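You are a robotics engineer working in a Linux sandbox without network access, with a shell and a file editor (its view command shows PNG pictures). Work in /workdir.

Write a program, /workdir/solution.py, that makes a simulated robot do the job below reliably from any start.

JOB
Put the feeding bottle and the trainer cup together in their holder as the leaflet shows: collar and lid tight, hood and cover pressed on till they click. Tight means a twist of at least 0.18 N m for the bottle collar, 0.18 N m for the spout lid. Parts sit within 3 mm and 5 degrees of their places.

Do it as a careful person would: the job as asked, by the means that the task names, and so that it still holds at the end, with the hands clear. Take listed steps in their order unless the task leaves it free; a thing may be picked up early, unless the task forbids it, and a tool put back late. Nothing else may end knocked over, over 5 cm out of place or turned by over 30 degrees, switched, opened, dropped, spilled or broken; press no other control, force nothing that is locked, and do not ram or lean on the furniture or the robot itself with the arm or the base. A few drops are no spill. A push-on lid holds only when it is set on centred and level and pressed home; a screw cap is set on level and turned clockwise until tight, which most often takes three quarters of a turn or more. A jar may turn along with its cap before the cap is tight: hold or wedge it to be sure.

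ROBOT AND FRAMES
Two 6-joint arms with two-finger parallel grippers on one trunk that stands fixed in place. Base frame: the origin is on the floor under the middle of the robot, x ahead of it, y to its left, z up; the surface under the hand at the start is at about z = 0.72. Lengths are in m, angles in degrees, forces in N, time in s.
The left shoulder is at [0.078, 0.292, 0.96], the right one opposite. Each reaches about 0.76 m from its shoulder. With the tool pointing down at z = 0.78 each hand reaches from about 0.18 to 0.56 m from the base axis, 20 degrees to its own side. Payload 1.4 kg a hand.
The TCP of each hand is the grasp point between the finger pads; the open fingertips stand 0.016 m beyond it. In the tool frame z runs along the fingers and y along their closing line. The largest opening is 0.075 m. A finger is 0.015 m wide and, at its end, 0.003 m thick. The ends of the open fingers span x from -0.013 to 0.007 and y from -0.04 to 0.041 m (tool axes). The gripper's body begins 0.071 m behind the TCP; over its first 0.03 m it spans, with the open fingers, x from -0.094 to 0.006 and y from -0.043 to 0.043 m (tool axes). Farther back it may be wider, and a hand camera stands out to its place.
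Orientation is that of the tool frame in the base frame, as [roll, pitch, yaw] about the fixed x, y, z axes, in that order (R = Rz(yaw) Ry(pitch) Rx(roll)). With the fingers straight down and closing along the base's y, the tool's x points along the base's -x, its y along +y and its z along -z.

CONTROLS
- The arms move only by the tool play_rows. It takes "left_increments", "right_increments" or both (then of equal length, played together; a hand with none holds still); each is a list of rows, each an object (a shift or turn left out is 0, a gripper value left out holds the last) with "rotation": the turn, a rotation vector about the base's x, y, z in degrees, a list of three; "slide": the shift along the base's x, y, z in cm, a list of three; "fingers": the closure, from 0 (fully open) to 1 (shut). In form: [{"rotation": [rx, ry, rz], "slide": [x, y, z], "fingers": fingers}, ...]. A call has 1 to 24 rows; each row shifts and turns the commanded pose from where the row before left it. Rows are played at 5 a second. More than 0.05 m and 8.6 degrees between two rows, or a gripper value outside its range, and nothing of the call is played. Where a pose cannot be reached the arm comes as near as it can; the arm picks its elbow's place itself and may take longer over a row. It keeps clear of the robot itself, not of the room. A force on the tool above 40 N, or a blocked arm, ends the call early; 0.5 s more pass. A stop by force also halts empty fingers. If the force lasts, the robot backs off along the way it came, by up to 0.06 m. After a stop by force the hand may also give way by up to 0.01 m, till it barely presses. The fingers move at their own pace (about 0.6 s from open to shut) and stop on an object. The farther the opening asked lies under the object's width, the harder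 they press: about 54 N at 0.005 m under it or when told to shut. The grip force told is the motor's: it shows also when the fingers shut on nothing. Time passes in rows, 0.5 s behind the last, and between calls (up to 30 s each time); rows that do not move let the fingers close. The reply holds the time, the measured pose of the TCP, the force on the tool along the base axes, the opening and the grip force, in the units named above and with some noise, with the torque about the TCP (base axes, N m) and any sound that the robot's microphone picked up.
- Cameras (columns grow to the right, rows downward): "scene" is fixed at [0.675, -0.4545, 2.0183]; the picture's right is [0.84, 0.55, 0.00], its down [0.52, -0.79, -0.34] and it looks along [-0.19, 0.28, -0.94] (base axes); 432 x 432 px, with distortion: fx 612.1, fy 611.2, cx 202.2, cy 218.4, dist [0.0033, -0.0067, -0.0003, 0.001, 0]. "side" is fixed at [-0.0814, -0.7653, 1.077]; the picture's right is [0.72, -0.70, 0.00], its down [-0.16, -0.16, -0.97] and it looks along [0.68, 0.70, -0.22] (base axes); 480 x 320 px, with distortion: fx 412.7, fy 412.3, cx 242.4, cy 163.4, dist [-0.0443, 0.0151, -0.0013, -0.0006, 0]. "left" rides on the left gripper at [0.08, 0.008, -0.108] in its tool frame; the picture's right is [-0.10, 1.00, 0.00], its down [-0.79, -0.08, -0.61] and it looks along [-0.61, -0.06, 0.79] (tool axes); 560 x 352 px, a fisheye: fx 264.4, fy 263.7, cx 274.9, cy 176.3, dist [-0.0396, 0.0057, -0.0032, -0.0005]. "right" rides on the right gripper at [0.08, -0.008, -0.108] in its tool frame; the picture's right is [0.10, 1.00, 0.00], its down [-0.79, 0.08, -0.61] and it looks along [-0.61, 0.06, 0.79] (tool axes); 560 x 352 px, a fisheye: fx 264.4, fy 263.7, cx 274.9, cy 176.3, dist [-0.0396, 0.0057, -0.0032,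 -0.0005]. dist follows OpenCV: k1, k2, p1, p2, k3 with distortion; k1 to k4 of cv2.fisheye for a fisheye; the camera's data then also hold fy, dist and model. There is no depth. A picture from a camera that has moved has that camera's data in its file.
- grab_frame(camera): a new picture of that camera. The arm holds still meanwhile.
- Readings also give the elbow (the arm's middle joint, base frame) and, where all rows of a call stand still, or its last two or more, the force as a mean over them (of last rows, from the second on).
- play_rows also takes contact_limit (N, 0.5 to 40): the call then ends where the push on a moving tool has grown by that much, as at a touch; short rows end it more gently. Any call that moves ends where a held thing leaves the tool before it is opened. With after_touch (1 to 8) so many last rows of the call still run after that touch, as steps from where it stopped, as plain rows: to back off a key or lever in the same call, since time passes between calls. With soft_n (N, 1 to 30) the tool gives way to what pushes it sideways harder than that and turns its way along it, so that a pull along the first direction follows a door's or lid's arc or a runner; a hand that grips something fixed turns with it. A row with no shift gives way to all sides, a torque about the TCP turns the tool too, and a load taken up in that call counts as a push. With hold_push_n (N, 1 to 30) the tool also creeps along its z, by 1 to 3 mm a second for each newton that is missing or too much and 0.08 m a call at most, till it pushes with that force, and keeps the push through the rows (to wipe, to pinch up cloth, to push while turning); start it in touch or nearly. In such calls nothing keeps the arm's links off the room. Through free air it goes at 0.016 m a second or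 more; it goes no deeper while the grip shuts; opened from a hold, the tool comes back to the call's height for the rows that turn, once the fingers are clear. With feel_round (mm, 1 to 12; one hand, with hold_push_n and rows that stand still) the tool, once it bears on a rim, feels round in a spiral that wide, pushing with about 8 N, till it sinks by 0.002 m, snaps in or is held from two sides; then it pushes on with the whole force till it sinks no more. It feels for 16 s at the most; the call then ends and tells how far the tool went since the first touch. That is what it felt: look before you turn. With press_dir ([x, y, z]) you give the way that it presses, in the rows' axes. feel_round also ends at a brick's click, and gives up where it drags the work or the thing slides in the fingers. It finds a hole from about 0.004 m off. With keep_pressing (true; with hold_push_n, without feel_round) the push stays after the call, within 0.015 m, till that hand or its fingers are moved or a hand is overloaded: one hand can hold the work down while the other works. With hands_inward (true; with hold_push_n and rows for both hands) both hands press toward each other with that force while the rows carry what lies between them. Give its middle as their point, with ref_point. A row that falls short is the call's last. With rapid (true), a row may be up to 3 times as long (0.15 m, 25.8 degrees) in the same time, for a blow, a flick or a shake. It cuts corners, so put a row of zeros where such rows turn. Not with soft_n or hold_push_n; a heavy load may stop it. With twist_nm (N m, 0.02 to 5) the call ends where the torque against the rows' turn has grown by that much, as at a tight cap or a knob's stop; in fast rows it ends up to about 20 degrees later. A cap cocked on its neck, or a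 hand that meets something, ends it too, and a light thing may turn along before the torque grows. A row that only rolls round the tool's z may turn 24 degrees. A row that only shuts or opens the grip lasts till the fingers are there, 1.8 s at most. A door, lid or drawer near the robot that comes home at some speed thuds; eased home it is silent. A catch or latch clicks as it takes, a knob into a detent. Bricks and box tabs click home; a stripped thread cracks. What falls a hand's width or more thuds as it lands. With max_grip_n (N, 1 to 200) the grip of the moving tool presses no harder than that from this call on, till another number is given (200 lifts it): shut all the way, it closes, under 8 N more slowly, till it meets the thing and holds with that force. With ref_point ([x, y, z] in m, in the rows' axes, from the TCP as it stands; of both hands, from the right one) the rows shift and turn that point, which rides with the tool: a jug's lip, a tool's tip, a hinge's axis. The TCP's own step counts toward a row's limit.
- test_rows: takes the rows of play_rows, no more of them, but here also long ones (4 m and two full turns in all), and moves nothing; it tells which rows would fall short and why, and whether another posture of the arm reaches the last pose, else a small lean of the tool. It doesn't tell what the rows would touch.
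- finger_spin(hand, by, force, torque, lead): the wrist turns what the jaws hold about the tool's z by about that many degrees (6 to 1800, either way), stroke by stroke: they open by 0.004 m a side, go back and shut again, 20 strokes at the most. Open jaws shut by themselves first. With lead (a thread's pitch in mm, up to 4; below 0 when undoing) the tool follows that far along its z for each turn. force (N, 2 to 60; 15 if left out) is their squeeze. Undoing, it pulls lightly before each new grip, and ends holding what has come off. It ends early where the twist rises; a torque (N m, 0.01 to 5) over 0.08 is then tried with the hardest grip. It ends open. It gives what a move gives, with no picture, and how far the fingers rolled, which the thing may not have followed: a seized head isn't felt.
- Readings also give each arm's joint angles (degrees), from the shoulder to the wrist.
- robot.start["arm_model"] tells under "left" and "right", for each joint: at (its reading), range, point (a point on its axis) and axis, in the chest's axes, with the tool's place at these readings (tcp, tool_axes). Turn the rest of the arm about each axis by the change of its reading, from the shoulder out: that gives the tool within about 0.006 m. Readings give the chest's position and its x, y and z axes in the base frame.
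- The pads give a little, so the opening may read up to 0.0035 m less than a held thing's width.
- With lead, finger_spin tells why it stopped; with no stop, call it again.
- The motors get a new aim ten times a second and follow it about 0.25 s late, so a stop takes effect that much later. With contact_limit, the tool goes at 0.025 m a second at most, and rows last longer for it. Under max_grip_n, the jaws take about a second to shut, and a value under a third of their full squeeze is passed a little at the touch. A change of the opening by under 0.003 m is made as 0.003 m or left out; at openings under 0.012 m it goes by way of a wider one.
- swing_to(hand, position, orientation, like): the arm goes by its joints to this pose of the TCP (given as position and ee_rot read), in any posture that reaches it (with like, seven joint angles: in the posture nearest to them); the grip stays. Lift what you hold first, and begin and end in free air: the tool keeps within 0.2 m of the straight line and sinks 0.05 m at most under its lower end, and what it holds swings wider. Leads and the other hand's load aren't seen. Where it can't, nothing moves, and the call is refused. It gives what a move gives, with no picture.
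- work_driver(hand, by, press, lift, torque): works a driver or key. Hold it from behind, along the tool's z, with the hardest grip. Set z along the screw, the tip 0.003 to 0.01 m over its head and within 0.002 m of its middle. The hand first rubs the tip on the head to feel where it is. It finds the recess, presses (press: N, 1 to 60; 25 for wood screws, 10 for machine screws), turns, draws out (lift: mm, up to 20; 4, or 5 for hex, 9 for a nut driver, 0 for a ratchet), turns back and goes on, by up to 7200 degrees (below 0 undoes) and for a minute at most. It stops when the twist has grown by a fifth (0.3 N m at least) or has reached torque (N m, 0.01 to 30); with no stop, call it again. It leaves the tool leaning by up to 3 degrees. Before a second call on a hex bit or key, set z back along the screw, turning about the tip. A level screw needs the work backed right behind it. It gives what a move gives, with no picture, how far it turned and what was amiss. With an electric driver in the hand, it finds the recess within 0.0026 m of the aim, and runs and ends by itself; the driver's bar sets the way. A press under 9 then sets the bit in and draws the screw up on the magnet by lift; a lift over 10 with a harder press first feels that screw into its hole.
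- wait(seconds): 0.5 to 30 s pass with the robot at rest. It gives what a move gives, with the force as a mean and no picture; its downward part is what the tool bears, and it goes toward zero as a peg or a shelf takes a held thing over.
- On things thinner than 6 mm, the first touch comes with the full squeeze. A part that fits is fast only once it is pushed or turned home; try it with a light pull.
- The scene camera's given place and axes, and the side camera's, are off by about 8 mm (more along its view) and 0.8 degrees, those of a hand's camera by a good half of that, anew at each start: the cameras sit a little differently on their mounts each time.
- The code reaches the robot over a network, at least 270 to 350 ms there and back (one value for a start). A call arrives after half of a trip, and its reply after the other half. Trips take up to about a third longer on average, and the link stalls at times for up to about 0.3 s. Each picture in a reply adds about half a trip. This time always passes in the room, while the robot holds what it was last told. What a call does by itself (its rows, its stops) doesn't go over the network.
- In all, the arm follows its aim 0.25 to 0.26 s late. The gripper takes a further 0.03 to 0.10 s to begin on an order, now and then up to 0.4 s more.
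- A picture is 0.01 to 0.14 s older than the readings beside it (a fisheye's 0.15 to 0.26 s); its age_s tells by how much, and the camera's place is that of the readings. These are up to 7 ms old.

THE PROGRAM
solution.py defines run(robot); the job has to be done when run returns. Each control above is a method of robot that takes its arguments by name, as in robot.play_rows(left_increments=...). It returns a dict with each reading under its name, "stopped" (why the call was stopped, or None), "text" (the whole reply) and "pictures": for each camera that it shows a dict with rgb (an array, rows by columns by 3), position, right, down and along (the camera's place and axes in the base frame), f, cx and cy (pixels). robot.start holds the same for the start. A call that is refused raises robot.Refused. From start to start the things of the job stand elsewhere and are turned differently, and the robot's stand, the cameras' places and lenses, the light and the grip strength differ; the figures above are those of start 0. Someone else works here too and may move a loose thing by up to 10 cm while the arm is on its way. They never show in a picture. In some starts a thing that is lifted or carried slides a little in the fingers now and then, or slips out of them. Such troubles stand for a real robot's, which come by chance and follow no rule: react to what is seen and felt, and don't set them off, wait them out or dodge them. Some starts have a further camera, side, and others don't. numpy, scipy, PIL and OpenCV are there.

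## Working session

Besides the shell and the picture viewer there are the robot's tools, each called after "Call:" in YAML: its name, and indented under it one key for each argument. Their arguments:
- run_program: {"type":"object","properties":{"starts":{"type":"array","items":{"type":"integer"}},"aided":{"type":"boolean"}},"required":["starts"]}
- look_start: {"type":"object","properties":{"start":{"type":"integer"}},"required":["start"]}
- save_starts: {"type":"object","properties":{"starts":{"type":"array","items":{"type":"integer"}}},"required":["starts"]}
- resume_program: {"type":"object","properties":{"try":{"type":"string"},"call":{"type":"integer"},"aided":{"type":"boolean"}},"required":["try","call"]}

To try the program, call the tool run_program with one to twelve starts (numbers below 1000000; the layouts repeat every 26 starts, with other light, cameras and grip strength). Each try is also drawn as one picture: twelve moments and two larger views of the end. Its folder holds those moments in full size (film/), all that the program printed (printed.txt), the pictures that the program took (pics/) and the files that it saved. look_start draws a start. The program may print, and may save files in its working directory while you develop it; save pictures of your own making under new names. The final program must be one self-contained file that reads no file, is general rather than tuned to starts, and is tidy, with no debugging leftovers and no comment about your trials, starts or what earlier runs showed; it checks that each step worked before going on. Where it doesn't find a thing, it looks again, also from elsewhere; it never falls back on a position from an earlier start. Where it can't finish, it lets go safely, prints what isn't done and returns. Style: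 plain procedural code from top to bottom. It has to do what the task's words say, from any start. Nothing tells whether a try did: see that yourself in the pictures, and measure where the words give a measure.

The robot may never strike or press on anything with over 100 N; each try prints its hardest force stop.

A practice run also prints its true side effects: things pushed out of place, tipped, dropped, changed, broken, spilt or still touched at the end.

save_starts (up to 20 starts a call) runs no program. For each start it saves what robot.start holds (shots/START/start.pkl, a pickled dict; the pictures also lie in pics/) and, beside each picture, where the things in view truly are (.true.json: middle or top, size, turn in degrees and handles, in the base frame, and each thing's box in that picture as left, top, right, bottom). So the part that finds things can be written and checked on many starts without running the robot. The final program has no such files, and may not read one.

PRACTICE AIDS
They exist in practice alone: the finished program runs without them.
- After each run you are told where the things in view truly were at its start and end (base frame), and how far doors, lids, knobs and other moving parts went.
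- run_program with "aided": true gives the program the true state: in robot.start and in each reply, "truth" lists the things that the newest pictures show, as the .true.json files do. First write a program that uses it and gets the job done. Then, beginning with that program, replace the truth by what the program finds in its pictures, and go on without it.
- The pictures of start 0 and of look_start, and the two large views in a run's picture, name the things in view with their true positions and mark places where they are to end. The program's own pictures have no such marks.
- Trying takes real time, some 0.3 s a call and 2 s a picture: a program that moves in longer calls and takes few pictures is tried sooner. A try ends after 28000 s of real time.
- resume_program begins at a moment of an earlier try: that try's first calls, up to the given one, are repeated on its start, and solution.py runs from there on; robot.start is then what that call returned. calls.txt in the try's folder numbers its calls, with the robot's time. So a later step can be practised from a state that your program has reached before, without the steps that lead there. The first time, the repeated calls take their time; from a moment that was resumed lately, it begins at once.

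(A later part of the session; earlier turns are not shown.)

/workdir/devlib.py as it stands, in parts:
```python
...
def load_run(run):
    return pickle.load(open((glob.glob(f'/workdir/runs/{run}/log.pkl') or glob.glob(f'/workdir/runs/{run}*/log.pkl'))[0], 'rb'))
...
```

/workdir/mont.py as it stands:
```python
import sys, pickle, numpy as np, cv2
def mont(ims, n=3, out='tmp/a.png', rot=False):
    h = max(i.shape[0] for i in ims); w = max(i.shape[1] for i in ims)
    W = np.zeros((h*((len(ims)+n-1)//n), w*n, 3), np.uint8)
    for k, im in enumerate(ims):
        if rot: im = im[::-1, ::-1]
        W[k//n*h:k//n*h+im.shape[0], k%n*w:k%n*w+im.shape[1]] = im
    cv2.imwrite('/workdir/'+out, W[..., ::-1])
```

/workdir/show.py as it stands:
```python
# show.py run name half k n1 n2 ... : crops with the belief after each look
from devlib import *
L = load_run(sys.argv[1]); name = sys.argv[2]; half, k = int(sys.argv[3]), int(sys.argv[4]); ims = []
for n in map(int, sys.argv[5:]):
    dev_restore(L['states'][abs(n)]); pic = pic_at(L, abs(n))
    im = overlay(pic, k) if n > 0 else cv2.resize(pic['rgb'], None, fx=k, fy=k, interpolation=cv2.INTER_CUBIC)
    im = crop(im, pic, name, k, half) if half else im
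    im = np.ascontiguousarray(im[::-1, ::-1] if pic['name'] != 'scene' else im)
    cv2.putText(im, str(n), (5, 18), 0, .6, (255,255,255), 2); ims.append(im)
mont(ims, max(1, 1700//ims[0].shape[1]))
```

```bash
cd /workdir && awk '/#41[6-9]|#42[0-9]/{p=1} p{print; n++} n>75{exit}' runs/025_start29/printed.txt | cut -c1-260; cat dev.py; cat s4.py
```

```text
 #416 fit r cup true[  0. -53.   5.] yaw-91.0 tilt0 err[-0.6  0.1  0.2] lean0.1 | 
NOTE examine ring [(np.float64(1.85), 63)]
== #416 bring ring
ring right 62 yaw -37 cost 8.4
== #416 take_hold ring right 20
  #417 t712 r 10x cmd[  6.  -19.1 -45.4] rot[ 25.9  15.7 -56.6] mv[  5.3 -20.  -42.5] F[-6.4  2.9  0.5] Tz0.01 op74.7 g0   
  #418 t713 r 3x cmd[0. 0. 0.] rot[0. 0. 0.] mv[0.1 0.  0.2] F[-3.7  0.9  0.2] Tz0.00 op74.7 g0 {'max_grip_n': 200}  
 #419 fit r ring true[  85.  -302.    31.5] yaw-137.0 tilt63 err[-1.3  0.4 -0.8] lean63.4 | ?cup true[  0. -53.   5.] yaw-91.0 tilt0 err[-0.6  0.1  0.2] lean0.1 | 
  #420 t717 r 9x cmd[ 14.9  15.9 -46. ] rot[-0.5 -0.6  0.3] mv[ 14.   15.7 -43.7] F[-4.1  0.3  1.7] Tz0.05 op74.7 g0   
 #421 fit r ring true[  85.  -302.    31.5] yaw-137.0 tilt63 err[-1.   0.2 -0.9] lean63.1 | ?cup true[  0. -53.   5.] yaw-91.0 tilt0 err[-0.6  0.   0.2] lean0.1 | 
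  #422 t719 r 2x cmd[ 1.4  4.  -8. ] rot[-0.4  0.1  0.2] mv[ 3.7  3.6 -5.3] F[-2.1  0.4  1.3] Tz0.02 op74.7 g0   
  #423 t720 r 1x cmd[-4.3 -0.6 -1.3] rot[0.9 0.7 0.5] mv[-5.4 -0.2 -5.3] F[-2.6  1.   1.4] Tz0.01 op74.7 g0   
  #424 t721 r 1x cmd[6.3 1.5 4.8] rot[-0.2 -1.3 -0.2] mv[3.2 1.2 1.2] F[ 0.9 -1.5  0.2] Tz0.02 op74.7 g0   
  #425 t722 r 1x cmd[-4.  -2.7 -0.7] rot[0.1 0.8 0.1] mv[-0.8 -1.9  0.3] F[-1.1 -0.3  0.6] Tz-0.02 op74.7 g0   
 #426 fit r ring true[  85.  -302.    31.5] yaw-137.0 tilt63 err[-1.3 -0.2 -0.4] lean63.1 | ?cup true[  0. -53.   5.] yaw-91.0 tilt0 err[-0.6  0.   0.2] lean0.1 | 
  #427 t725 r 3x cmd[0. 0. 0.] rot[0. 0. 0.] mv[ 1.8 -0.3  1.8] F[-2.   0.8  0.8] Tz-0.04 op55.5 g16 {'max_grip_n': 20}  
 #428 fit r ?cup true[  0. -53.   5.] yaw-91.0 tilt0 err[-0.6  0.   0.2] lean0.1 | 
 #428 fit r ring true[  86.  -301.    31.5] yaw-137.0 tilt63 err[-1.4  0.2  0.3] lean63.2 | 
  #429 t728 r 3x cmd[ 5.5 -1.4 31.7] rot[-0.4 -1.4 -0. ] mv[-1.4  0.2 15.8] F[-1.5  0.6 -1.2] Tz0.01 op55.5 g16   
 #430 fit r ?cup true[  0. -53.   5.] yaw-91.0 tilt0 err[-0.6  0.   0.2] lean0.1 | 
 #430 fit r ring true[  85.  -300.    46.5] yaw-137.0 tilt64 err[-2.2 -0.5  0.9] lean63.4 | 
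== #430 set_on ring right 90
  #431 t732 r 7x cmd[ -5.7   1.7 138.8] rot[ 0.5  1.9 -0.2] mv[  0.6  -0.1 155.5] F[-6.7  2.9 -3.5] Tz-0.03 op55.5 g17   
  #432 t736 r 17x cmd[-105.7  266.7   11.9] rot[-25.2 -57.4  45. ] mv[-30.8 219.7  -4.5] F[-3.5 -1.5 -1.3] Tz0.00 op37.0 g0  stopped in row 13 (right hand): the held thing left the tool; the commanded pose is now the measured one {'heard': 'thud'}
  #433 t738 r 4x cmd[-76.3  47.5  14.2] rot[ -2.4 -17.6   9. ] mv[-74.4  47.1  13.9] F[ 3.6  1.3 -0.1] Tz0.05 op10.3 g0   
  #434 t739 r 2x cmd[ -2.   -0.2 -50. ] rot[-0.4  1.8 -0.4] mv[ -2.1  -0.1 -43.5] F[ 0.9 -0.2  2.8] Tz0.06 op0.0 g31   
  #435 t743 l 13x cmd[  21.8 -274.7  -95.8] rot[-19.8 -14.9 -14.4] mv[  23.1 -275.3  -92.6] F[-0.2  0.4  1.8] Tz0.05 op75.0 g0   
  #436 t744 l 1x cmd[ 4.8 -3.7 17.4] rot[-1.5 -1.6 -0.4] mv[-0.7 -0.7  3.8] F[ 0.8  0.8 -2. ] Tz0.01 op75.0 g0   
Trouble: the ring has slipped out of the fingers.
== #436 let_go ring
  #437 t746 r 4x cmd[1.7 0.7 6.5] rot[ 0.3 -0.9  0.2] mv[0.4 0.3 0.7] F[ 0.3  0.6 -0.1] Tz0.01 op0.0 g31   
  #438 t747 l 4x cmd[-2.6  1.6 -7.9] rot[0.8 0.6 0.1] mv[ 0.5 -0.1  0.1] F[ 1.8 -1.1  0.6] Tz0.04 op75.0 g0   
  #439 t751 r 16x cmd[-107.1 -299.9   70.4] rot[-22.5  38.2  13.8] mv[-108.  -298.6   65.9] F[ 0.7  1.1 -0.5] Tz-0.01 op74.7 g0   
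  #440 t753 l 2x cmd[ 3.1 -1.4 41.5] rot[-0.7 -0.9 -0.4] mv[ 1.9 -0.7 37.9] F[ 0.3 -1.  -2.1] Tz0.04 op75.0 g0   
  #441 t754 l 1x cmd[ -4.3   2.5 -15.6] rot[1.2 1.5 0.7] mv[-0.3  0.6 -2.4] F[-1.9  0.6  1.1] Tz0.01 op75.0 g0   
  #442 t757 l 12x cmd[-20.2 275.5  63.9] rot[19.8 14.5 15.1] mv[-24.2 277.3  51.3] F[ 0.1 -0.1 -1.9] Tz0.06 op75.0 g0   
== #442 locate ring
  #443 t761 r 15x cmd[ 59.8 247.5 -13.8] rot[ -4.7   3.8 -42.5] mv[ 58.3 244.9  -9.2] F[-4.2 -3.2 -1.4] Tz0.06 op74.7 g0   
 #444 fit r cup true[  0. -53.   5.] yaw-91.0 tilt0 err[-0.6  0.1  0.2] lean0.2 | 
 #444 fit r ring true[ 133.  -112.    51.5] yaw-91.0 tilt167 err[11.5 -0.7 -8.6] lean86.9 | cup true[  0. -53.   5.] yaw-91.0 tilt0 err[-0.6  0.   0.2] lean0.2 | 
== #444 examine ring
  #445 t768 r 8x cmd[168.2  -0.6 -94.7] rot[ -0.5  -5.2 -13.3] mv[167.3   3.8 -91.5] F[-7.9 -3.5 -0.6] Tz0.02 op74.7 g0   
 #446 fit r ?cup true[  0. -53.   5.] yaw-91.0 tilt0 err[-0.6  0.   0.2] lean0.2 | 
NOTE examine ring [(np.float64(0.64), 68), (np.float64(0.59), 69)]
  #447 t774 r 11x cmd[  1.7 -16.3  -1.6] rot[ 1.8  3.5 60.2] mv[  4.1 -17.9  -0.4] F[-8.  -2.6 -1.3] Tz0.00 op74.7 g0   
 #448 fit r cup true[  0. -53.   5.] yaw-91.0 tilt0 err[-0.7 -0.1  0.3] lean0.2 | 
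NOTE examine ring []
  #449 t782 r 2x cmd[-0.7  0.4 38.5] rot[-0.   0.1  0.1] mv[ 1.2 -0.2 40.4] F[-8.4 -2.1 -1.9] Tz-0.04 op74.7 g0   
  #450 t784 r 9x cmd[-143.4  -46.5   62.7] rot[ -2.6   2.2 -22.2] mv[-143.7  -46.4   56.1] F[2.5 1.7 1. ] Tz0.05 op74.7 g0   
 #451 fit r cup true[  0. -53.   5.] yaw-91.0 tilt0 err[-0.7 -0.   0.3] lean0.2 | 
 #451 fit r cup true[  0. -53.   5.] yaw-91.0 tilt0 err[-0.7  0.   0.3] lean0.2 | 
  #452 t791 r 9x cmd[ -90.3 -183.6    2. ] rot[ 4.4 -3.1 17.6] mv[ -89.6 -184.9    2.3] F[ 2.1 -0.8  1.1] Tz-0.04 op74.7 g0   
  #453 t794 l 14x cmd[  52.4 -251.7  -15.5] rot[ 0.8 11.9 42. ] mv[  50.1 -249.8  -11.3] F[-3.2  2.1 -0.8] Tz-0.06 op75.0 g0   
  #454 t795 l 1x cmd[ 0.2 -0.3 -0.3] rot[ 0.1 -0.1  0.1] mv[ 0.9 -0.8 -0.2] F[-1.8  1.7 -0.7] Tz-0.06 op75.0 g0   
 #455 fit l cup true[  0. -53.   5.] yaw-91.0 tilt0 err[-0.7 -0.   0.4] lean0.2 | 
 #455 fit l ring true[ 133.  -112.    51.5] yaw-91.0 tilt167 err[-30.1  26.3  -9.6] lean3.4 | cup true[  0. -53.   5.] yaw-91.0 tilt0 err[-0.7 -0.   0.4] lean0.2 | 
== #455 examine ring
  #456 t802 l 14x cmd[-52.5 251.4  11.4] rot[ -0.2 -11.6 -41.8] mv[-50.9 248.7   9. ] F[2.2 0.  0.3] Tz0.06 op75.0 g0   
  #457 t807 r 16x cmd[207.8 273.7 -89.4] rot[ -4.3  -3.1 -52. ] mv[202.2 274.  -84.1] F[-6.9 -2.8 -1. ] Tz0.06 op74.7 g0   
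 #458 fit r ?cup true[  0. -53.   5.] yaw-91.0 tilt0 err[-0.6 -0.   0.4] lean0.2 | 
NOTE examine ring [(np.float64(0.63), 68)]
  #459 t814 r 11x cmd[  3.3 -17.9  -2.5] rot[ 1.3  3.8 60.4] mv[  8.9 -16.9  -2.9] F[0.4 0.6 1.7] Tz-0.07 op74.7 g0   
 #460 fit r cup true[  0. -53.   5.] yaw-91.0 tilt0 err[-0.6 -0.   0.4] lean0.2 | 
NOTE examine ring [(np.float64(1.29), 55)]
== #460 bring ring
Trouble: no hand can take the ring.
== #460 let_go ring
  #461 t828 r 4x cmd[1.9 0.1 4.2] rot[-0.  -0.8 -0.2] mv[1.5 0.1 0. ] F[1.6 0.9 0.1] Tz0.00 op74.7 g0   
  #462 t830 l 4x cmd[-0.6 -0.4 -1.3] rot[0.1 0.8 0.7] mv[ 0.  -0.5 -0.3] F[-1.1  0.1 -0.5] Tz0.00 op75.0 g0   
  #463 t834 r 14x cmd[-211.  -256.8   88.1] rot[ 2.  -0.1 -8.1] mv[-207.7 -258.3   88.7] F[ 3.3 -1.   1.9] Tz-0.04 op74.7 g0   
== #463 locate ring
== #463 bring ring
Trouble: no hand can take the ring.
== #463 let_go ring
  #464 t847 r 4x cmd[ 3.6 -1.2 -0.3] rot[-0.5 -0.1 -0.3] mv[-0.5 -0.3 -0.5] F[-0.2  0.   0.3] Tz0.00 op74.7 g0   
  #465 t849 l 4x cmd[ 0.4 -0.4  0.4] rot[-0.   0.  -0.1] mv[ 0.1 -0.4 -0.1] F[ 0.1  0.2 -0.5] Tz0.02 op75.0 g0   


# ================================================================ dev only
import pickle, zlib, base64, traceback, time
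np.set_printoptions(suppress=True, linewidth=200, precision=1)
TN = dict(bottle='feeding bottle', vent='vent tube', teat='bottle teat', collar='bottle collar', hood='bottle hood', cup='trainer cup',
          ring='handle ring', lid='spout lid', cover='spout cover', holder='twin holder')
DEV = dict(n=0, truth={}, looks=[], calls=[], states={}, focus=None, verbose=True)
CENTRE = dict(bottle=.064, vent=.045, teat=.021, collar=.012, hood=.0228, cup=.045, ring=-.0205, lid=.0245, cover=.0175, holder=.011)


def dev_state(small=False):
    now = {k: v for k, v in NOW.items() if k not in ('robot',)}
    now['reply'] = {k: v for k, v in NOW['reply'].items() if k not in ('pictures', 'arm_model')}
    return zlib.compress(pickle.dumps(dict(NOW=now, MEAN=MEAN, SLOT=SLOT, CARRIER=CARRIER, KNOWN=KNOWN, COV=COV, ARMS=ARMS, truth=DEV['truth'])), 1)


def dev_restore(blob):
    d = pickle.loads(zlib.decompress(blob))
    for k in ('NOW', 'MEAN', 'SLOT', 'CARRIER', 'KNOWN', 'ARMS'):
        globals()[k].clear(); globals()[k].update(d[k])
    COV[:] = d['COV']; DEV['truth'] = d['truth']


class Spy:
    def __init__(s, robot):
        s.robot, s.start, s.Refused = robot, robot.start, robot.Refused

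    def __getattr__(s, name):
        def call(**k):
            if 'reply' in NOW:
                DEV['states'][DEV['n']] = dev_state()
            r = getattr(s.robot, name)(**k)
            DEV['n'] += 1
            DEV['calls'].append(dict(n=DEV['n'], name=name, args=k, reply={a: b for a, b in r.items() if a != 'pictures'}))
            for t in r.get('truth') or []:
                DEV['truth'][t['name']] = dict(t, n=DEV['n'])
            if name == 'grab_frame':
                p = r['pictures'][k['camera']]
                DEV['looks'].append(dict(n=DEV['n'], cam=k['camera'], pic={a: b for a, b in p.items() if a != 'rgb'},
                                         png=cv2.imencode('.png', p['rgb'])[1], truth=r.get('truth')))
            elif name != 'test_rows':
                h = 'left' if 'left_increments' in k or k.get('hand') == 'left' else 'right'
                rows = k.get(h + '_increments', [])
                sl = np.sum([q.get('slide', [0, 0, 0]) for q in rows], 0) * 10 if rows else 0
                ro = np.sum([q.get('rotation', [0, 0, 0]) for q in rows], 0) if rows else 0
                extra = {a: b for a, b in r.items() if not a.startswith(('stopped', 'left_', 'right_', 'chest', 'left joints', 'right joints')) and a not in ('text', 'pictures', 'truth', 'time_s', 'stopped')}
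                opts = {a: b for a, b in k.items() if 'increments' not in a}
                moved = (np.array(r[h + '_position']) - NOW[h]['read'][:3, 3]) * 1000
                if DEV['verbose'] or r['stopped'] or extra:
                    print(f"  #{DEV['n']} t{r['time_s']:.0f} {h[0]} {len(rows)}x cmd{sl} rot{ro} mv{moved} F{np.array(r[h + '_wrist_force'])} Tz{r[h + '_torque'][2]:.2f} op{r[h + '_opening'] * 1000:.1f} g{r[h + '_grasp_force']:.0f}",
                          opts or '', r['stopped'] or '', extra or '')
            return r
        return call


def true_pose_text(name):
    t = DEV['truth'].get(TN.get(name))
    if not t or 'twin holder' not in DEV['truth']:
        return ''
    h = DEV['truth']['twin holder']
    rel = np.array(t['centre']) - h['centre'] + [0, 0, .011]
    mine = apply(pose_of(name), (0, 0, CENTRE[name])) - pose_of('holder')[:3, 3]
    return f"{name}{'' if t['n'] == DEV['n'] else '(old)'} true{(rel - [0, 0, CENTRE[name]]) * 1000} yaw{t.get('yaw')} tilt{t.get('tilt')} err{(mine - rel) * 1000} lean{lean_of(pose_of(name)):.1f}"


_fit = fit
def fit(pics, wanted, *a, **k):
    good, bad = _fit(pics, wanted, *a, **k)
    f = DEV['focus']
    names = [f, STEPS[f]['base']] if f else []
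    names = [n for n in names if n in wanted]
    if DEV['verbose'] and names or bad:
        print(f" #{DEV['n']} fit {''.join(p['name'][0] for p in pics)}", *[('' if n in good else '?') + true_pose_text(n) + ' |' for n in names if n in KNOWN and n != 'holder'], f'BAD {sorted(bad)}' if bad else '')
    return good, bad


def traced(fn):
    def inner(*a, **k):
        if a and isinstance(a[0], str) and a[0] in PARTS:
            DEV['focus'] = a[0]
        print(f"== #{DEV['n']} {fn.__name__}", *[x for x in a if not isinstance(x, (np.ndarray, dict))])
        return fn(*a, **k)
    return inner


for _n in TRACE:
    if _n in globals():
        globals()[_n] = traced(globals()[_n])

_run = run
def run(robot):
    spy = Spy(robot)
    for t in robot.start.get('truth') or []:
        DEV['truth'][t['name']] = dict(t, n=0)
    try:
        if STATE:
            dev_restore(base64.b64decode(STATE)); DEV['n'] = STATE_N
            NOW['robot'] = spy
            if 'left_position' in robot.start:
                note(robot.start)
            script()
        elif 'script' in globals():
            start_belief(spy); script()
        else:
            _run(spy)
    except Exception:
        traceback.print_exc(file=__import__('sys').stdout)
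    print(' '*3000)
    DEV['states'][DEV['n']] = dev_state()
    pickle.dump(dict(calls=DEV['calls'], start={a: b for a, b in robot.start.items() if a != 'pictures'}, looks=DEV['looks'], states=DEV['states']), open('log.pkl', 'wb'))
def script():
    SEATED.update(n for n in PARTS if CARRIER.get(n) in SHAPES)
    print('SEATED', SEATED, 'KNOWN', KNOWN)
    for n in PARTS:
        if n in SEATED: continue
        if not fit_part(n): break
    DEV['verbose'] = False
    for hand in HANDS: park(hand)
```

```bash
cd /workdir && python3 show.py 025_start42 ring 130 3 -393 -396 -398 -400 400 -391
```

```text
(no output)
```

View /workdir/tmp/a.png

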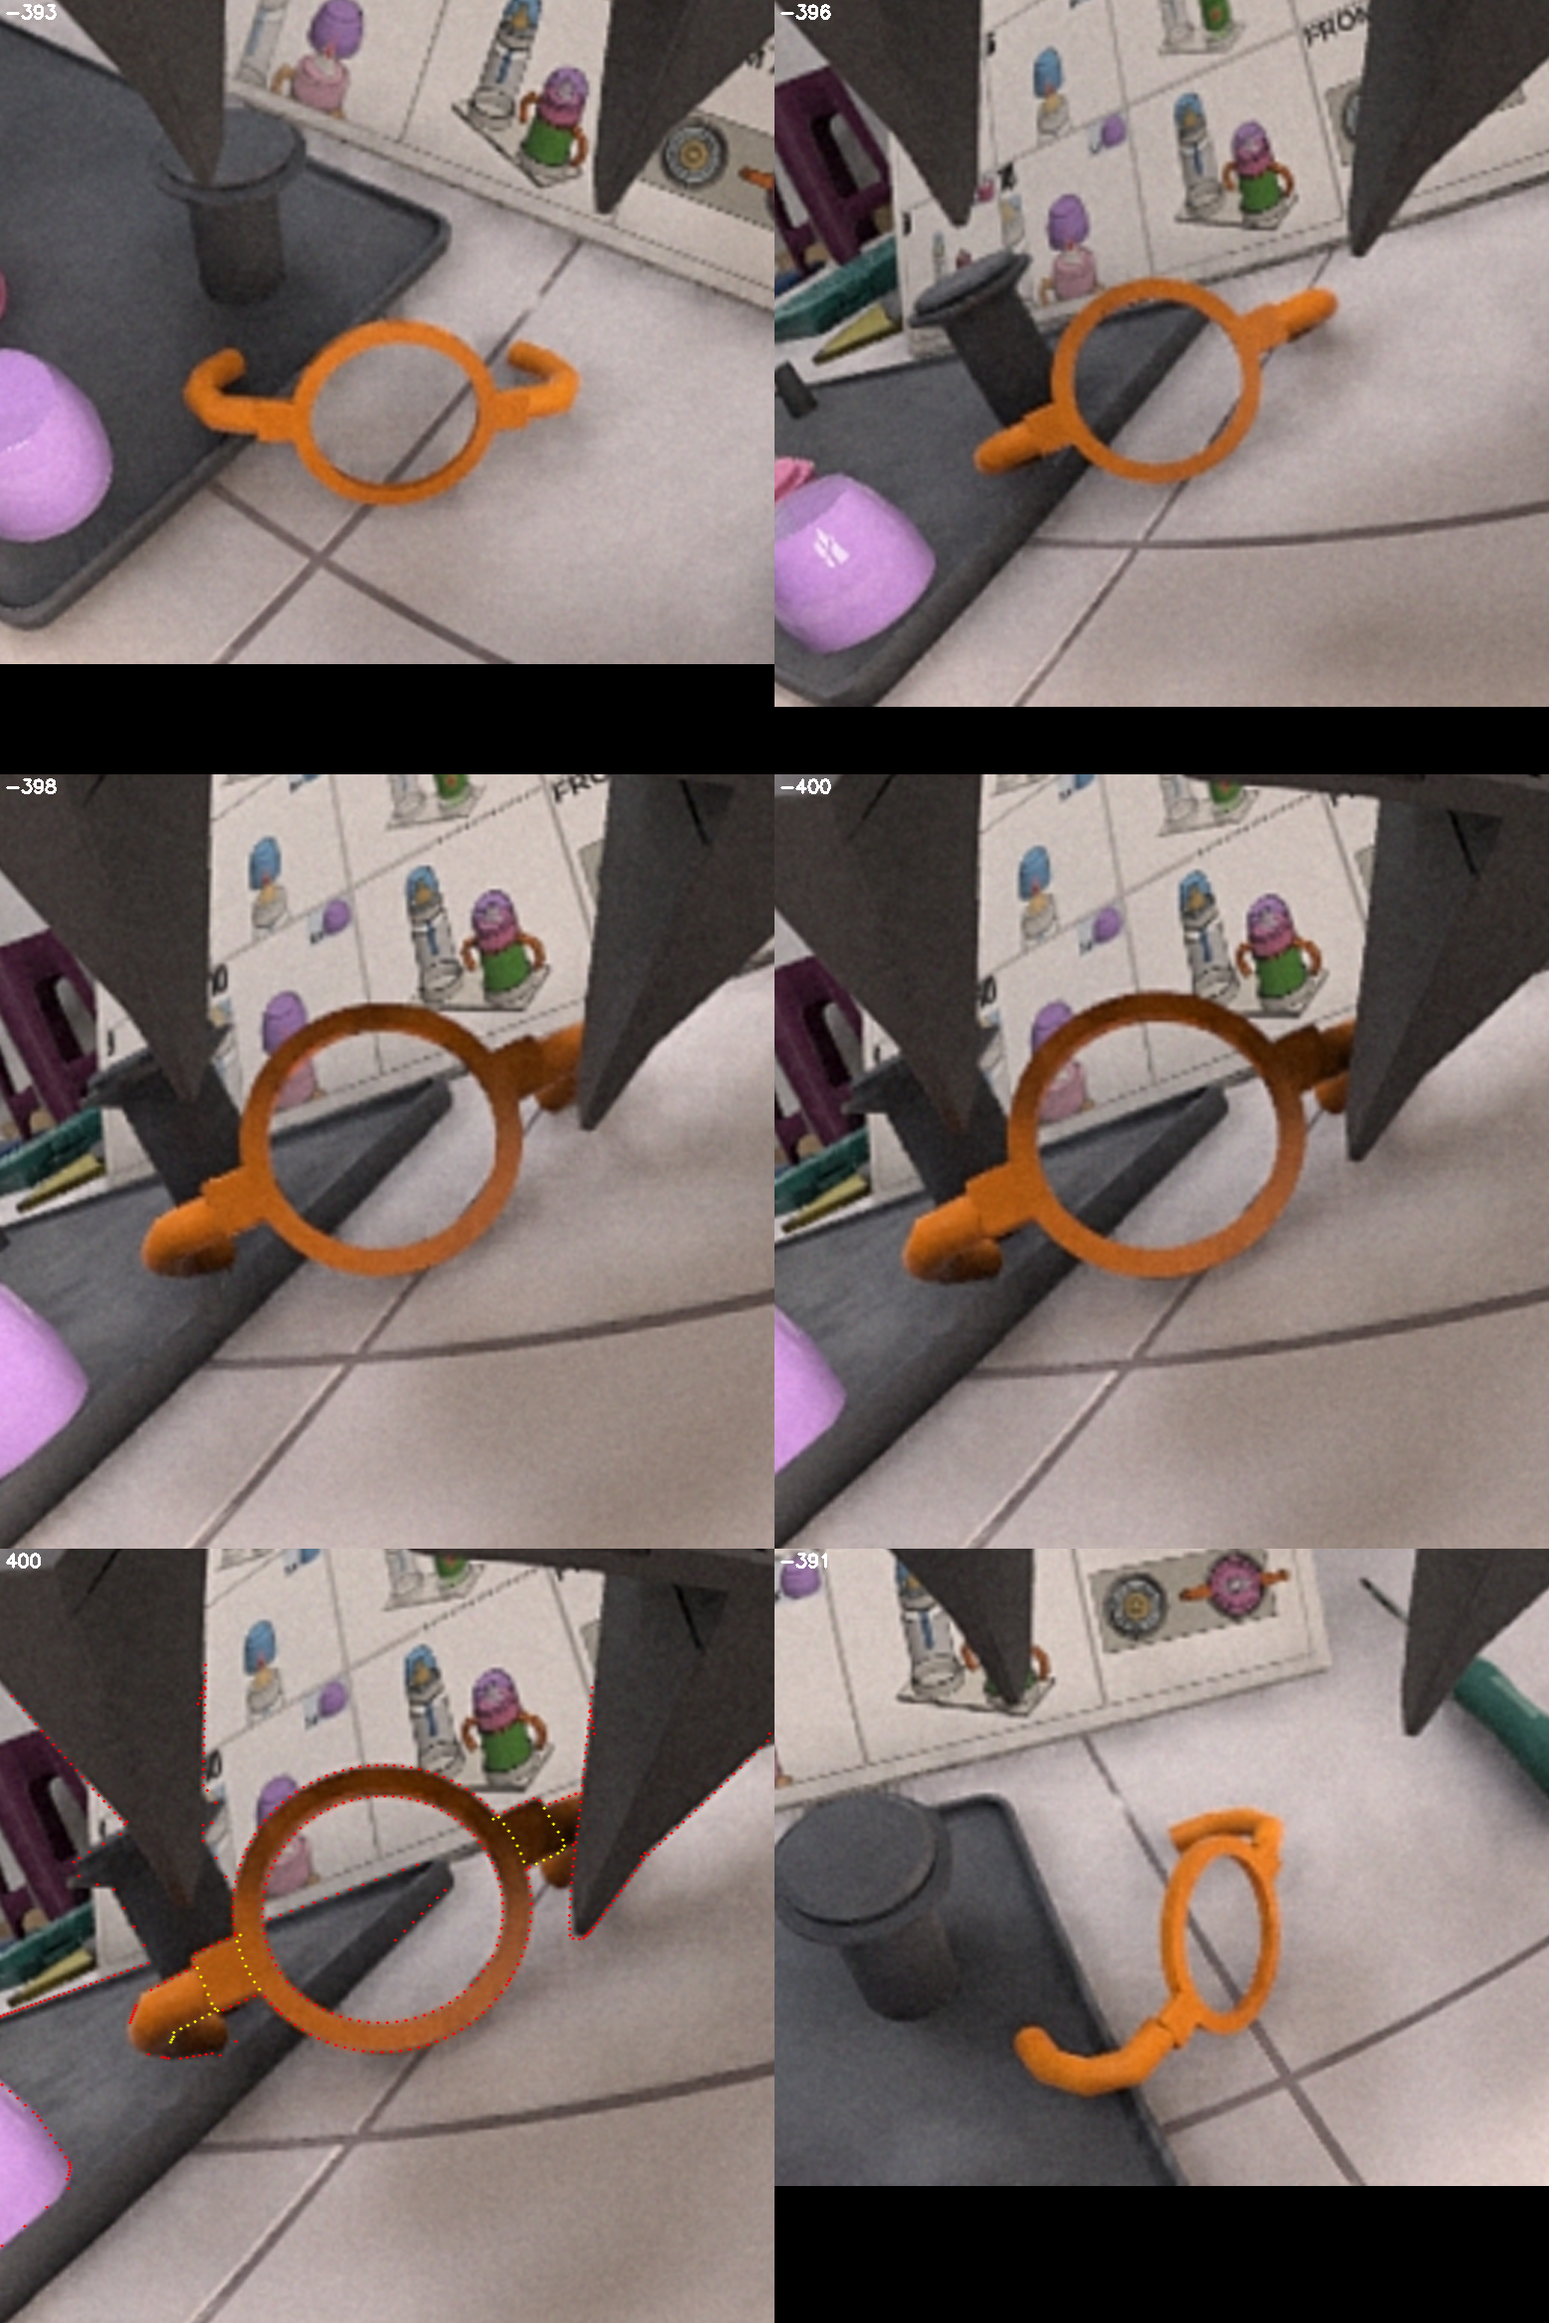

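```bash
cd /workdir && cat > t23.py <<'E'
from devlib import *
for run in sys.argv[1:]:
    L = load_run(run); last=None
    print(run, [ (t['centre'], t.get('tilt'), t.get('yaw')) for t in L['start']['truth'] if t['name']=='handle ring'])
    for c in L['calls']:
        for t in c['reply'].get('truth') or []:
            if t['name']=='handle ring':
                cur=(tuple(t['centre']), t.get('tilt'), t.get('yaw'))
                if cur!=last: print('  ', c['n'], c['reply'].get('time_s'), c['name'], c['args'].get('camera'), cur)
                last=cur; lastn=c['n']
        if c['n']>430: break
E
python3 t23.py 025_start42 025_start29 025_start40 025_start27 025_start31 | head -90
```

```text
025_start42 [([0.521, -0.272, 0.746], 3, 126.0)]
   1 2.3 play_rows None ((0.521, -0.272, 0.746), 3, 126.0)
   96 151.2 play_rows None ((0.52, -0.272, 0.746), 3, 126.0)
   99 154.8 play_rows None ((0.504, -0.285, 0.736), 63, 131.0)
   401 676.9 play_rows None ((0.502, -0.282, 0.736), 64, 131.0)
   402 678.5 play_rows None ((0.502, -0.282, 0.736), 63, 131.0)
   405 683.8 play_rows None ((0.504, -0.28, 0.736), 63, 130.0)
   425 732.7 play_rows None ((0.503, -0.277, 0.736), 63, 129.0)
   429 739.6 play_rows None ((0.502, -0.276, 0.736), 63, 129.0)
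025_start29 [([0.52, -0.316, 0.746], 3, -132.0)]
   1 4.2 play_rows None ((0.52, -0.316, 0.746), 3, -132.0)
   54 None grab_frame right ((0.52, -0.317, 0.746), 3, -132.0)
   56 97.2 play_rows None ((0.535, -0.331, 0.736), 63, -138.0)
   304 503.6 play_rows None ((0.535, -0.331, 0.736), 63, -137.0)
   427 725.4 play_rows None ((0.536, -0.33, 0.736), 63, -137.0)
   429 728.0 play_rows None ((0.535, -0.329, 0.751), 64, -137.0)
   431 732.0 play_rows None ((0.536, -0.33, 0.908), 64, -137.0)
025_start40 [([0.523, -0.219, 0.746], 3, 43.0)]
   1 2.5 play_rows None ((0.523, -0.219, 0.746), 3, 43.0)
   71 119.0 play_rows None ((0.54, -0.238, 0.736), 63, 38.0)
025_start27 [([0.532, -0.277, 0.744], 0, -9.0)]
   1 3.8 play_rows None ((0.532, -0.277, 0.744), 0, -9.0)
   424 696.9 play_rows None ((0.532, -0.278, 0.744), 3, -9.0)
   426 700.0 play_rows None ((0.532, -0.279, 0.764), 3, -9.0)
   428 704.1 play_rows None ((0.532, -0.279, 0.871), 3, -9.0)
   429 709.2 play_rows None ((0.452, -0.037, 0.872), 1, 121.0)
   430 710.2 play_rows None ((0.452, -0.038, 0.862), 0, 120.0)
   431 711.3 play_rows None ((0.452, -0.037, 0.857), 1, 121.0)
025_start31 [([0.356, -0.024, 0.744], 0, 84.0)]
   1 3.6 play_rows None ((0.356, -0.024, 0.744), 0, 84.0)
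   398 664.8 play_rows None ((0.357, -0.023, 0.764), 0, 84.0)
   400 668.8 play_rows None ((0.357, -0.022, 0.873), 0, 84.0)
   401 671.5 play_rows None ((0.453, 0.02, 0.872), 0, 31.0)
   402 672.5 play_rows None ((0.451, 0.018, 0.854), 0, 31.0)
   406 679.9 play_rows None ((0.455, 0.018, 0.853), 1, 31.0)
   407 681.0 play_rows None ((0.454, 0.017, 0.85), 0, 31.0)
   408 683.3 play_rows None ((0.454, 0.015, 0.816), 0, 31.0)
   409 684.3 play_rows None ((0.453, 0.015, 0.812), 0, 31.0)
   412 688.9 play_rows None ((0.453, 0.014, 0.802), 0, 31.0)
   413 690.0 play_rows None ((0.452, 0.015, 0.804), 0, 31.0)
   414 691.1 play_rows None ((0.453, 0.016, 0.804), 0, 31.0)
   417 695.0 play_rows None ((0.453, 0.014, 0.799), 0, 31.0)
   418 696.6 play_rows None ((0.452, 0.015, 0.802), 1, 31.0)
   419 698.2 play_rows None ((0.454, 0.016, 0.803), 0, 31.0)
   420 699.2 play_rows None ((0.454, 0.015, 0.801), 0, 31.0)
   421 700.3 play_rows None ((0.453, 0.015, 0.801), 0, 31.0)
   422 702.0 play_rows None ((0.454, 0.016, 0.798), 1, 31.0)
   424 None grab_frame left ((0.454, 0.016, 0.798), 2, 31.0)
   425 706.1 play_rows None ((0.453, 0.017, 0.806), 2, 31.0)
   426 707.2 play_rows None ((0.456, 0.014, 0.803), 1, 31.0)
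   427 708.2 play_rows None ((0.454, 0.014, 0.804), 0, 31.0)
   428 709.3 play_rows None ((0.456, 0.016, 0.809), 1, 31.0)
   429 710.5 play_rows None ((0.455, 0.015, 0.804), 0, 31.0)
```

```bash
cd /workdir && python3 show.py 025_start29 ring 110 2 -426 -428 -430 430 -444 -446 -448 -458 -460
```

```text
(no output)
```

View /workdir/tmp/a.png

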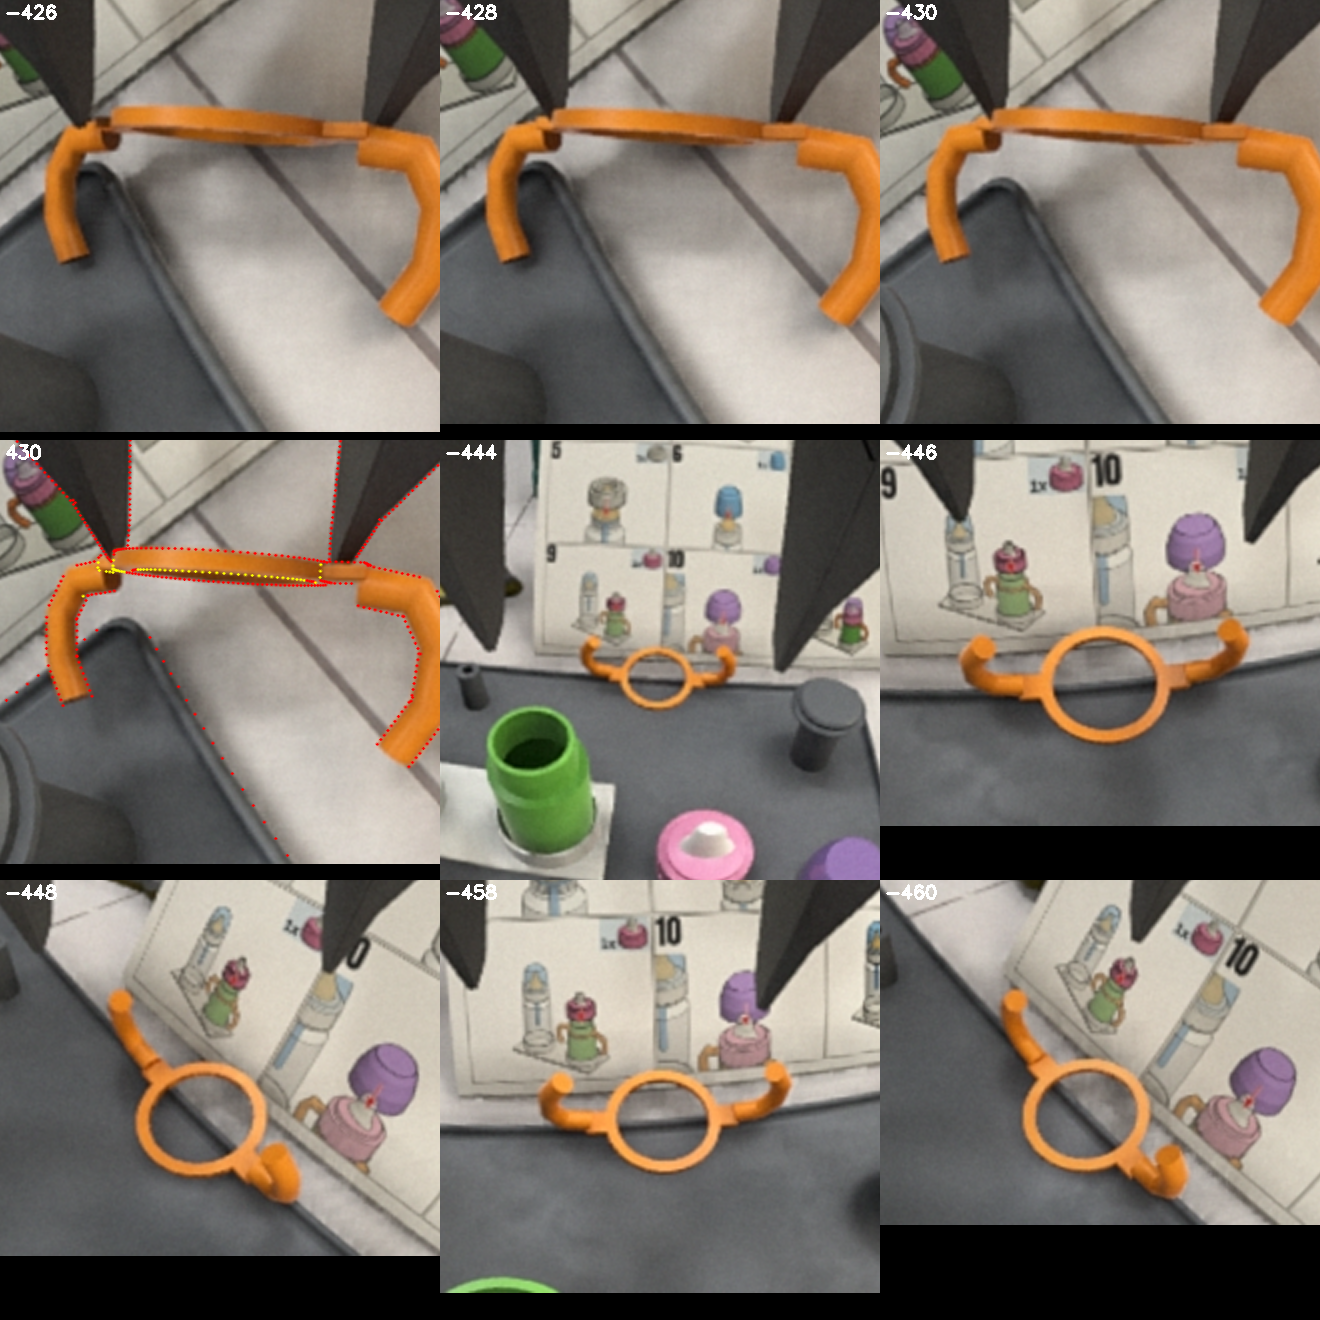

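```bash
cd /workdir && for d in runs/01[5-9]_* runs/02*; do n=$(grep -c "^  #" $d/printed.txt); e=$(grep -E "thud|left the tool|slipped|NOTE slide|has been moved|not where it was" $d/printed.txt | sed -E 's/cmd\[.*op/op/' | cut -c1-110 | head -5 | tr '\n' ';'); echo "$(basename $d) $n $e"; done | cut -c1-420
```

```text
015_start0 0 
015_start7 0 
016_start0 0 
016_start4 0 
016_start7 0 
017_start0 221     raise Trouble(f"the {name} is not where it was");<run_path>.Trouble: the cup is not where it was;
018_start0 424   #143 t208 l 3x op47.1 g0 {'max_grip_n': 200}  {'heard': 'thud'};
018_start7 407 
019_start0 118 
019_start1 115 
019_start11 116 
019_start2 13 
019_start3 109 
019_start7 112 
020_start7 18 
021_start1 67   #117 t170 l 3x opped in row 3 (left hand): the held thing left the tool; the commanded pose is now the measu;TROUBLE the left hand was stopped: stopped in row 3 (left hand): the held thing left the tool; the commanded p;<run_path>.Trouble: the left hand was stopped: stopped in row 3 (left hand): the held thing left the tool; the;
021_start10 113 
021_start12 498 
021_start13 66   #117 t175 l 3x opped in row 3 (left hand): the held thing left the tool; the commanded pose is now the measu;TROUBLE the left hand was stopped: stopped in row 3 (left hand): the held thing left the tool; the commanded p;<run_path>.Trouble: the left hand was stopped: stopped in row 3 (left hand): the held thing left the tool; the;
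021_start2 433 
021_start4 527 
021_start5 67   #119 t172 l 3x opped in row 3 (left hand): the held thing left the tool; the commanded pose is now the measu;TROUBLE the left hand was stopped: stopped in row 3 (left hand): the held thing left the tool; the commanded p;<run_path>.Trouble: the left hand was stopped: stopped in row 3 (left hand): the held thing left the tool; the;
021_start6 31 
021_start8 77   #128 t185 l 3x opped in row 3 (left hand): the held thing left the tool; the commanded pose is now the measu;TROUBLE the left hand was stopped: stopped in row 3 (left hand): the held thing left the tool; the commanded p;<run_path>.Trouble: the left hand was stopped: stopped in row 3 (left hand): the held thing left the tool; the;
021_start9 71   #121 t180 l 3x opped in row 3 (left hand): the held thing left the tool; the commanded pose is now the measu;TROUBLE the left hand was stopped: stopped in row 3 (left hand): the held thing left the tool; the commanded p;<run_path>.Trouble: the left hand was stopped: stopped in row 3 (left hand): the held thing left the tool; the;
022_start1 439   #132 t206 l 3x opped in row 3 (left hand): the held thing left the tool; the commanded pose is now the measu;NOTE slide collar right 0.4672489082969432 0.6820175438596491 [ 7.1  0.  20.5  0.   3.7 -0. ];  #402 t618 r 2x opped in row 2 (right hand): the held thing left the tool; the commanded pose is now the meas;TROUBLE the cup has slipped out of the fingers;
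022_start10 455 
022_start13 483   #138 t215 l 3x opped in row 3 (left hand): the held thing left the tool; the commanded pose is now the measu;NOTE slide collar right 0.5293255131964809 0.8074656188605106 [ 5.7  0.  24.6  0.1  0.5 -0. ];NOTE slide collar right 0.4030037546933667 0.6567164179104474 [ 1.9  0.1 13.4  0.2  1.4 -0. ];NOTE slide collar left 0.23343373493975908 0.6391339214113873 [13.1  0.3  1.7  0.3 19.5 -0.1];  #489 t773
022_start14 311 TROUBLE the collar has been moved;NOTE slide collar right 0.4581430745814307 0.6815286624203819 [10.4 -0.1 24.2 -0.1  2.3  0.1];NOTE slide collar right 0.24 0.6998491704374057 [18.5 -0.   5.3 -0.1 19.2  0. ];TROUBLE the ring is not where it was;
022_start16 373   #150 t239 l 3x opped in row 3 (left hand): the held thing left the tool; the commanded pose is now the measu;TROUBLE the ring is not where it was;TROUBLE the ring is not where it was;
022_start17 65 TROUBLE the bottle is not where it was;
022_start2 420 TROUBLE the lid is not where it was;TROUBLE the lid is not where it was;TROUBLE the lid is not where it was;TROUBLE the lid is not where it was;TROUBLE the lid is not where it was;
022_start3 317   #133 t220 l 3x opped in row 3 (left hand): the held thing left the tool; the commanded pose is now the measu;NOTE slide collar right 0.558109833971903 0.9201520912547527 [ 1.9 -0.1 -0.5 -0.3  7.5  0.1];NOTE slide collar right 0.3266331658291457 0.8930412371134021 [ 1.4 -0.1 -1.  -0.2  8.5  0.1];TROUBLE the collar is not where it was;TROUBLE the collar is not where it was;
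022_start5 439   #115 t190 l 3x opped in row 3 (left hand): the held thing left the tool; the commanded pose is now the measu;TROUBLE the collar is not where it was;
022_start6 130 
022_start8 435   #122 t193 l 3x opped in row 3 (left hand): the held thing left the tool; the commanded pose is now the measu;NOTE slide collar right 0.4670571010248902 0.7978142076502731 [ 9.1  0.  21.5 -0.   5.8  0. ];NOTE slide collar right 0.44305381727158943 0.790836653386454 [ 6.3  0.  14.2  0.1 -0.2 -0. ];
022_start9 440   #122 t197 l 3x opped in row 3 (left hand): the held thing left the tool; the commanded pose is now the measu;  #144 t226 l 1x opped in row 1 (left hand): the held thing left the tool; the commanded pose is now the measu;
023_start3 186 TROUBLE the ring is not where it was;
024_start11 417   #121 t195 l 3x opped in row 3 (left hand): the held thing left the tool; the commanded pose is now the measu;NOTE slide cover 1 0.93 0.93 [-4.3  0.3  4.7  0.1 -2.9 -0. ];
024_start12 547   #117 t191 l 3x opped in row 3 (left hand): the held thing left the tool; the commanded pose is now the measu;
024_start18 406 NOTE slide vent 1 0.81 0.84 [-7.3 -0.9  4.9  0.2 -4.9 -0.1];  #113 t185 l 3x opped in row 3 (left hand): the held thing left the tool; the commanded pose is now the measu;NOTE slide cover 1 0.93 0.93 [-4.2  0.2  4.7 -0.   0.5  0. ];
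024_start19 424 NOTE slide cover 2 0.65 0.66 [ 3.8  0.7 -3.6  0.1  6.3 -0. ];
024_start20 432 NOTE slide hood 1 0.87 0.91 [-4.5 -0.2  3.7  0.2 -2.3 -0.1];NOTE slide cover 1 0.92 0.92 [-4.3  0.6  5.1  0.3 -0.7 -0.1];
024_start21 430 NOTE slide bottle 1 0.43 0.87 [ 4.7  1.  10.6 -0.5 -0.6  0.2];NOTE slide teat 2 0.92 0.92 [ 1.4  0.1 -0.8 -0.5  9.8  0.3];  #141 t215 l 4x opped in row 1 (left hand): the held thing left the tool; the commanded pose is now the measu;Trouble: the hood has been moved.;NOTE slide cover 2 0.83 0.83 [ 3.  -0.3 -2.9 -0.4  6.2  0.1];
024_start22 427 NOTE slide hood 1 0.81 0.89 [-4.6  0.1  3.9 -0.2 -3.6  0.1];NOTE slide cover 2 0.67 0.67 [ 3.5  0.6 -3.7  0.2  5.8 -0.1];
024_start23 474   #115 t183 l 3x opped in row 3 (left hand): the held thing left the tool; the commanded pose is now the measu;NOTE slide cover 1 0.90 0.93 [-4.1  0.1  4.2 -0.  -4.8  0. ];NOTE slide cover 2 0.76 0.77 [ 3.4  0.  -3.2  0.2  5.2 -0.1];
024_start24 551 Trouble: the lid is not where it was.;
024_start25 394   #113 t186 l 3x opped in row 3 (left hand): the held thing left the tool; the commanded pose is now the measu;NOTE slide cover 1 0.93 0.93 [-4.4  0.2  4.2  0.1 -2.  -0. ];NOTE slide cover 2 0.74 0.74 [ 3.6 -0.9 -3.4 -0.4  6.4  0.1];
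024_start4 389   #113 t179 l 3x opped in row 3 (left hand): the held thing left the tool; the commanded pose is now the measu;NOTE slide cover 1 0.92 0.93 [-4.3  0.3  5.   0.2 -0.7 -0.1];NOTE slide cover 2 0.82 0.83 [ 3.7 -0.3 -3.5 -0.4  6.8  0.1];
024_start7 545   #107 t179 l 3x opped in row 3 (left hand): the held thing left the tool; the commanded pose is now the measu;Trouble: the cover has been moved.;NOTE slide cover 1 0.93 0.93 [-4.   0.5  4.7  0.1 -2.4 -0. ];NOTE slide cover 1 0.92 0.92 [-4.5  0.6  4.8  0.1 -1.9 -0. ];NOTE slide cover 1 0.89 0.89 [-4.2  0.3  4.6  0.2 -2.7 -0.1];
025_start27 445 Trouble: the teat has been moved.;NOTE slide teat 2 0.92 0.93 [ 1.1  0.  -1.2 -0.3  8.5  0.3];
025_start28 415   #109 t178 l 3x opped in row 3 (left hand): the held thing left the tool; the commanded pose is now the measu;
025_start29 329   #111 t191 l 3x opped in row 3 (left hand): the held thing left the tool; the commanded pose is now the measu;Trouble: the ring is not where it was.;  #432 t736 r 17x opped in row 13 (right hand): the held thing left the tool; the commanded pose is now the me;Trouble: the ring has slipped out of the fingers.;
025_start31 453   #115 t191 l 3x opped in row 3 (left hand): the held thing left the tool; the commanded pose is now the measu;
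025_start32 504 NOTE slide bottle 2 0.60 0.64 [ 4.6  0.5 16.3 -0.2 -2.6  0.1];NOTE slide ring 2 0.61 0.84 [ 0.4 -0.5 -0.2 -0.7  5.4 -4. ];
025_start33 504   #119 t195 l 3x opped in row 3 (left hand): the held thing left the tool; the commanded pose is now the measu;
025_start34 451 
025_start38 511   #109 t178 l 3x opped in row 3 (left hand): the held thing left the tool; the commanded pose is now the measu;
025_start40 476   #118 t191 l 3x opped in row 3 (left hand): the held thing left the tool; the commanded pose is now the measu;Trouble: the ring is not where it was.;
025_start42 392   #115 t182 l 3x opped in row 3 (left hand): the held thing left the tool; the commanded pose is now the measu;Trouble: the ring is not where it was.;
025_start43 434 
025_start50 500   #111 t182 l 3x opped in row 3 (left hand): the held thing left the tool; the commanded pose is now the measu;
```

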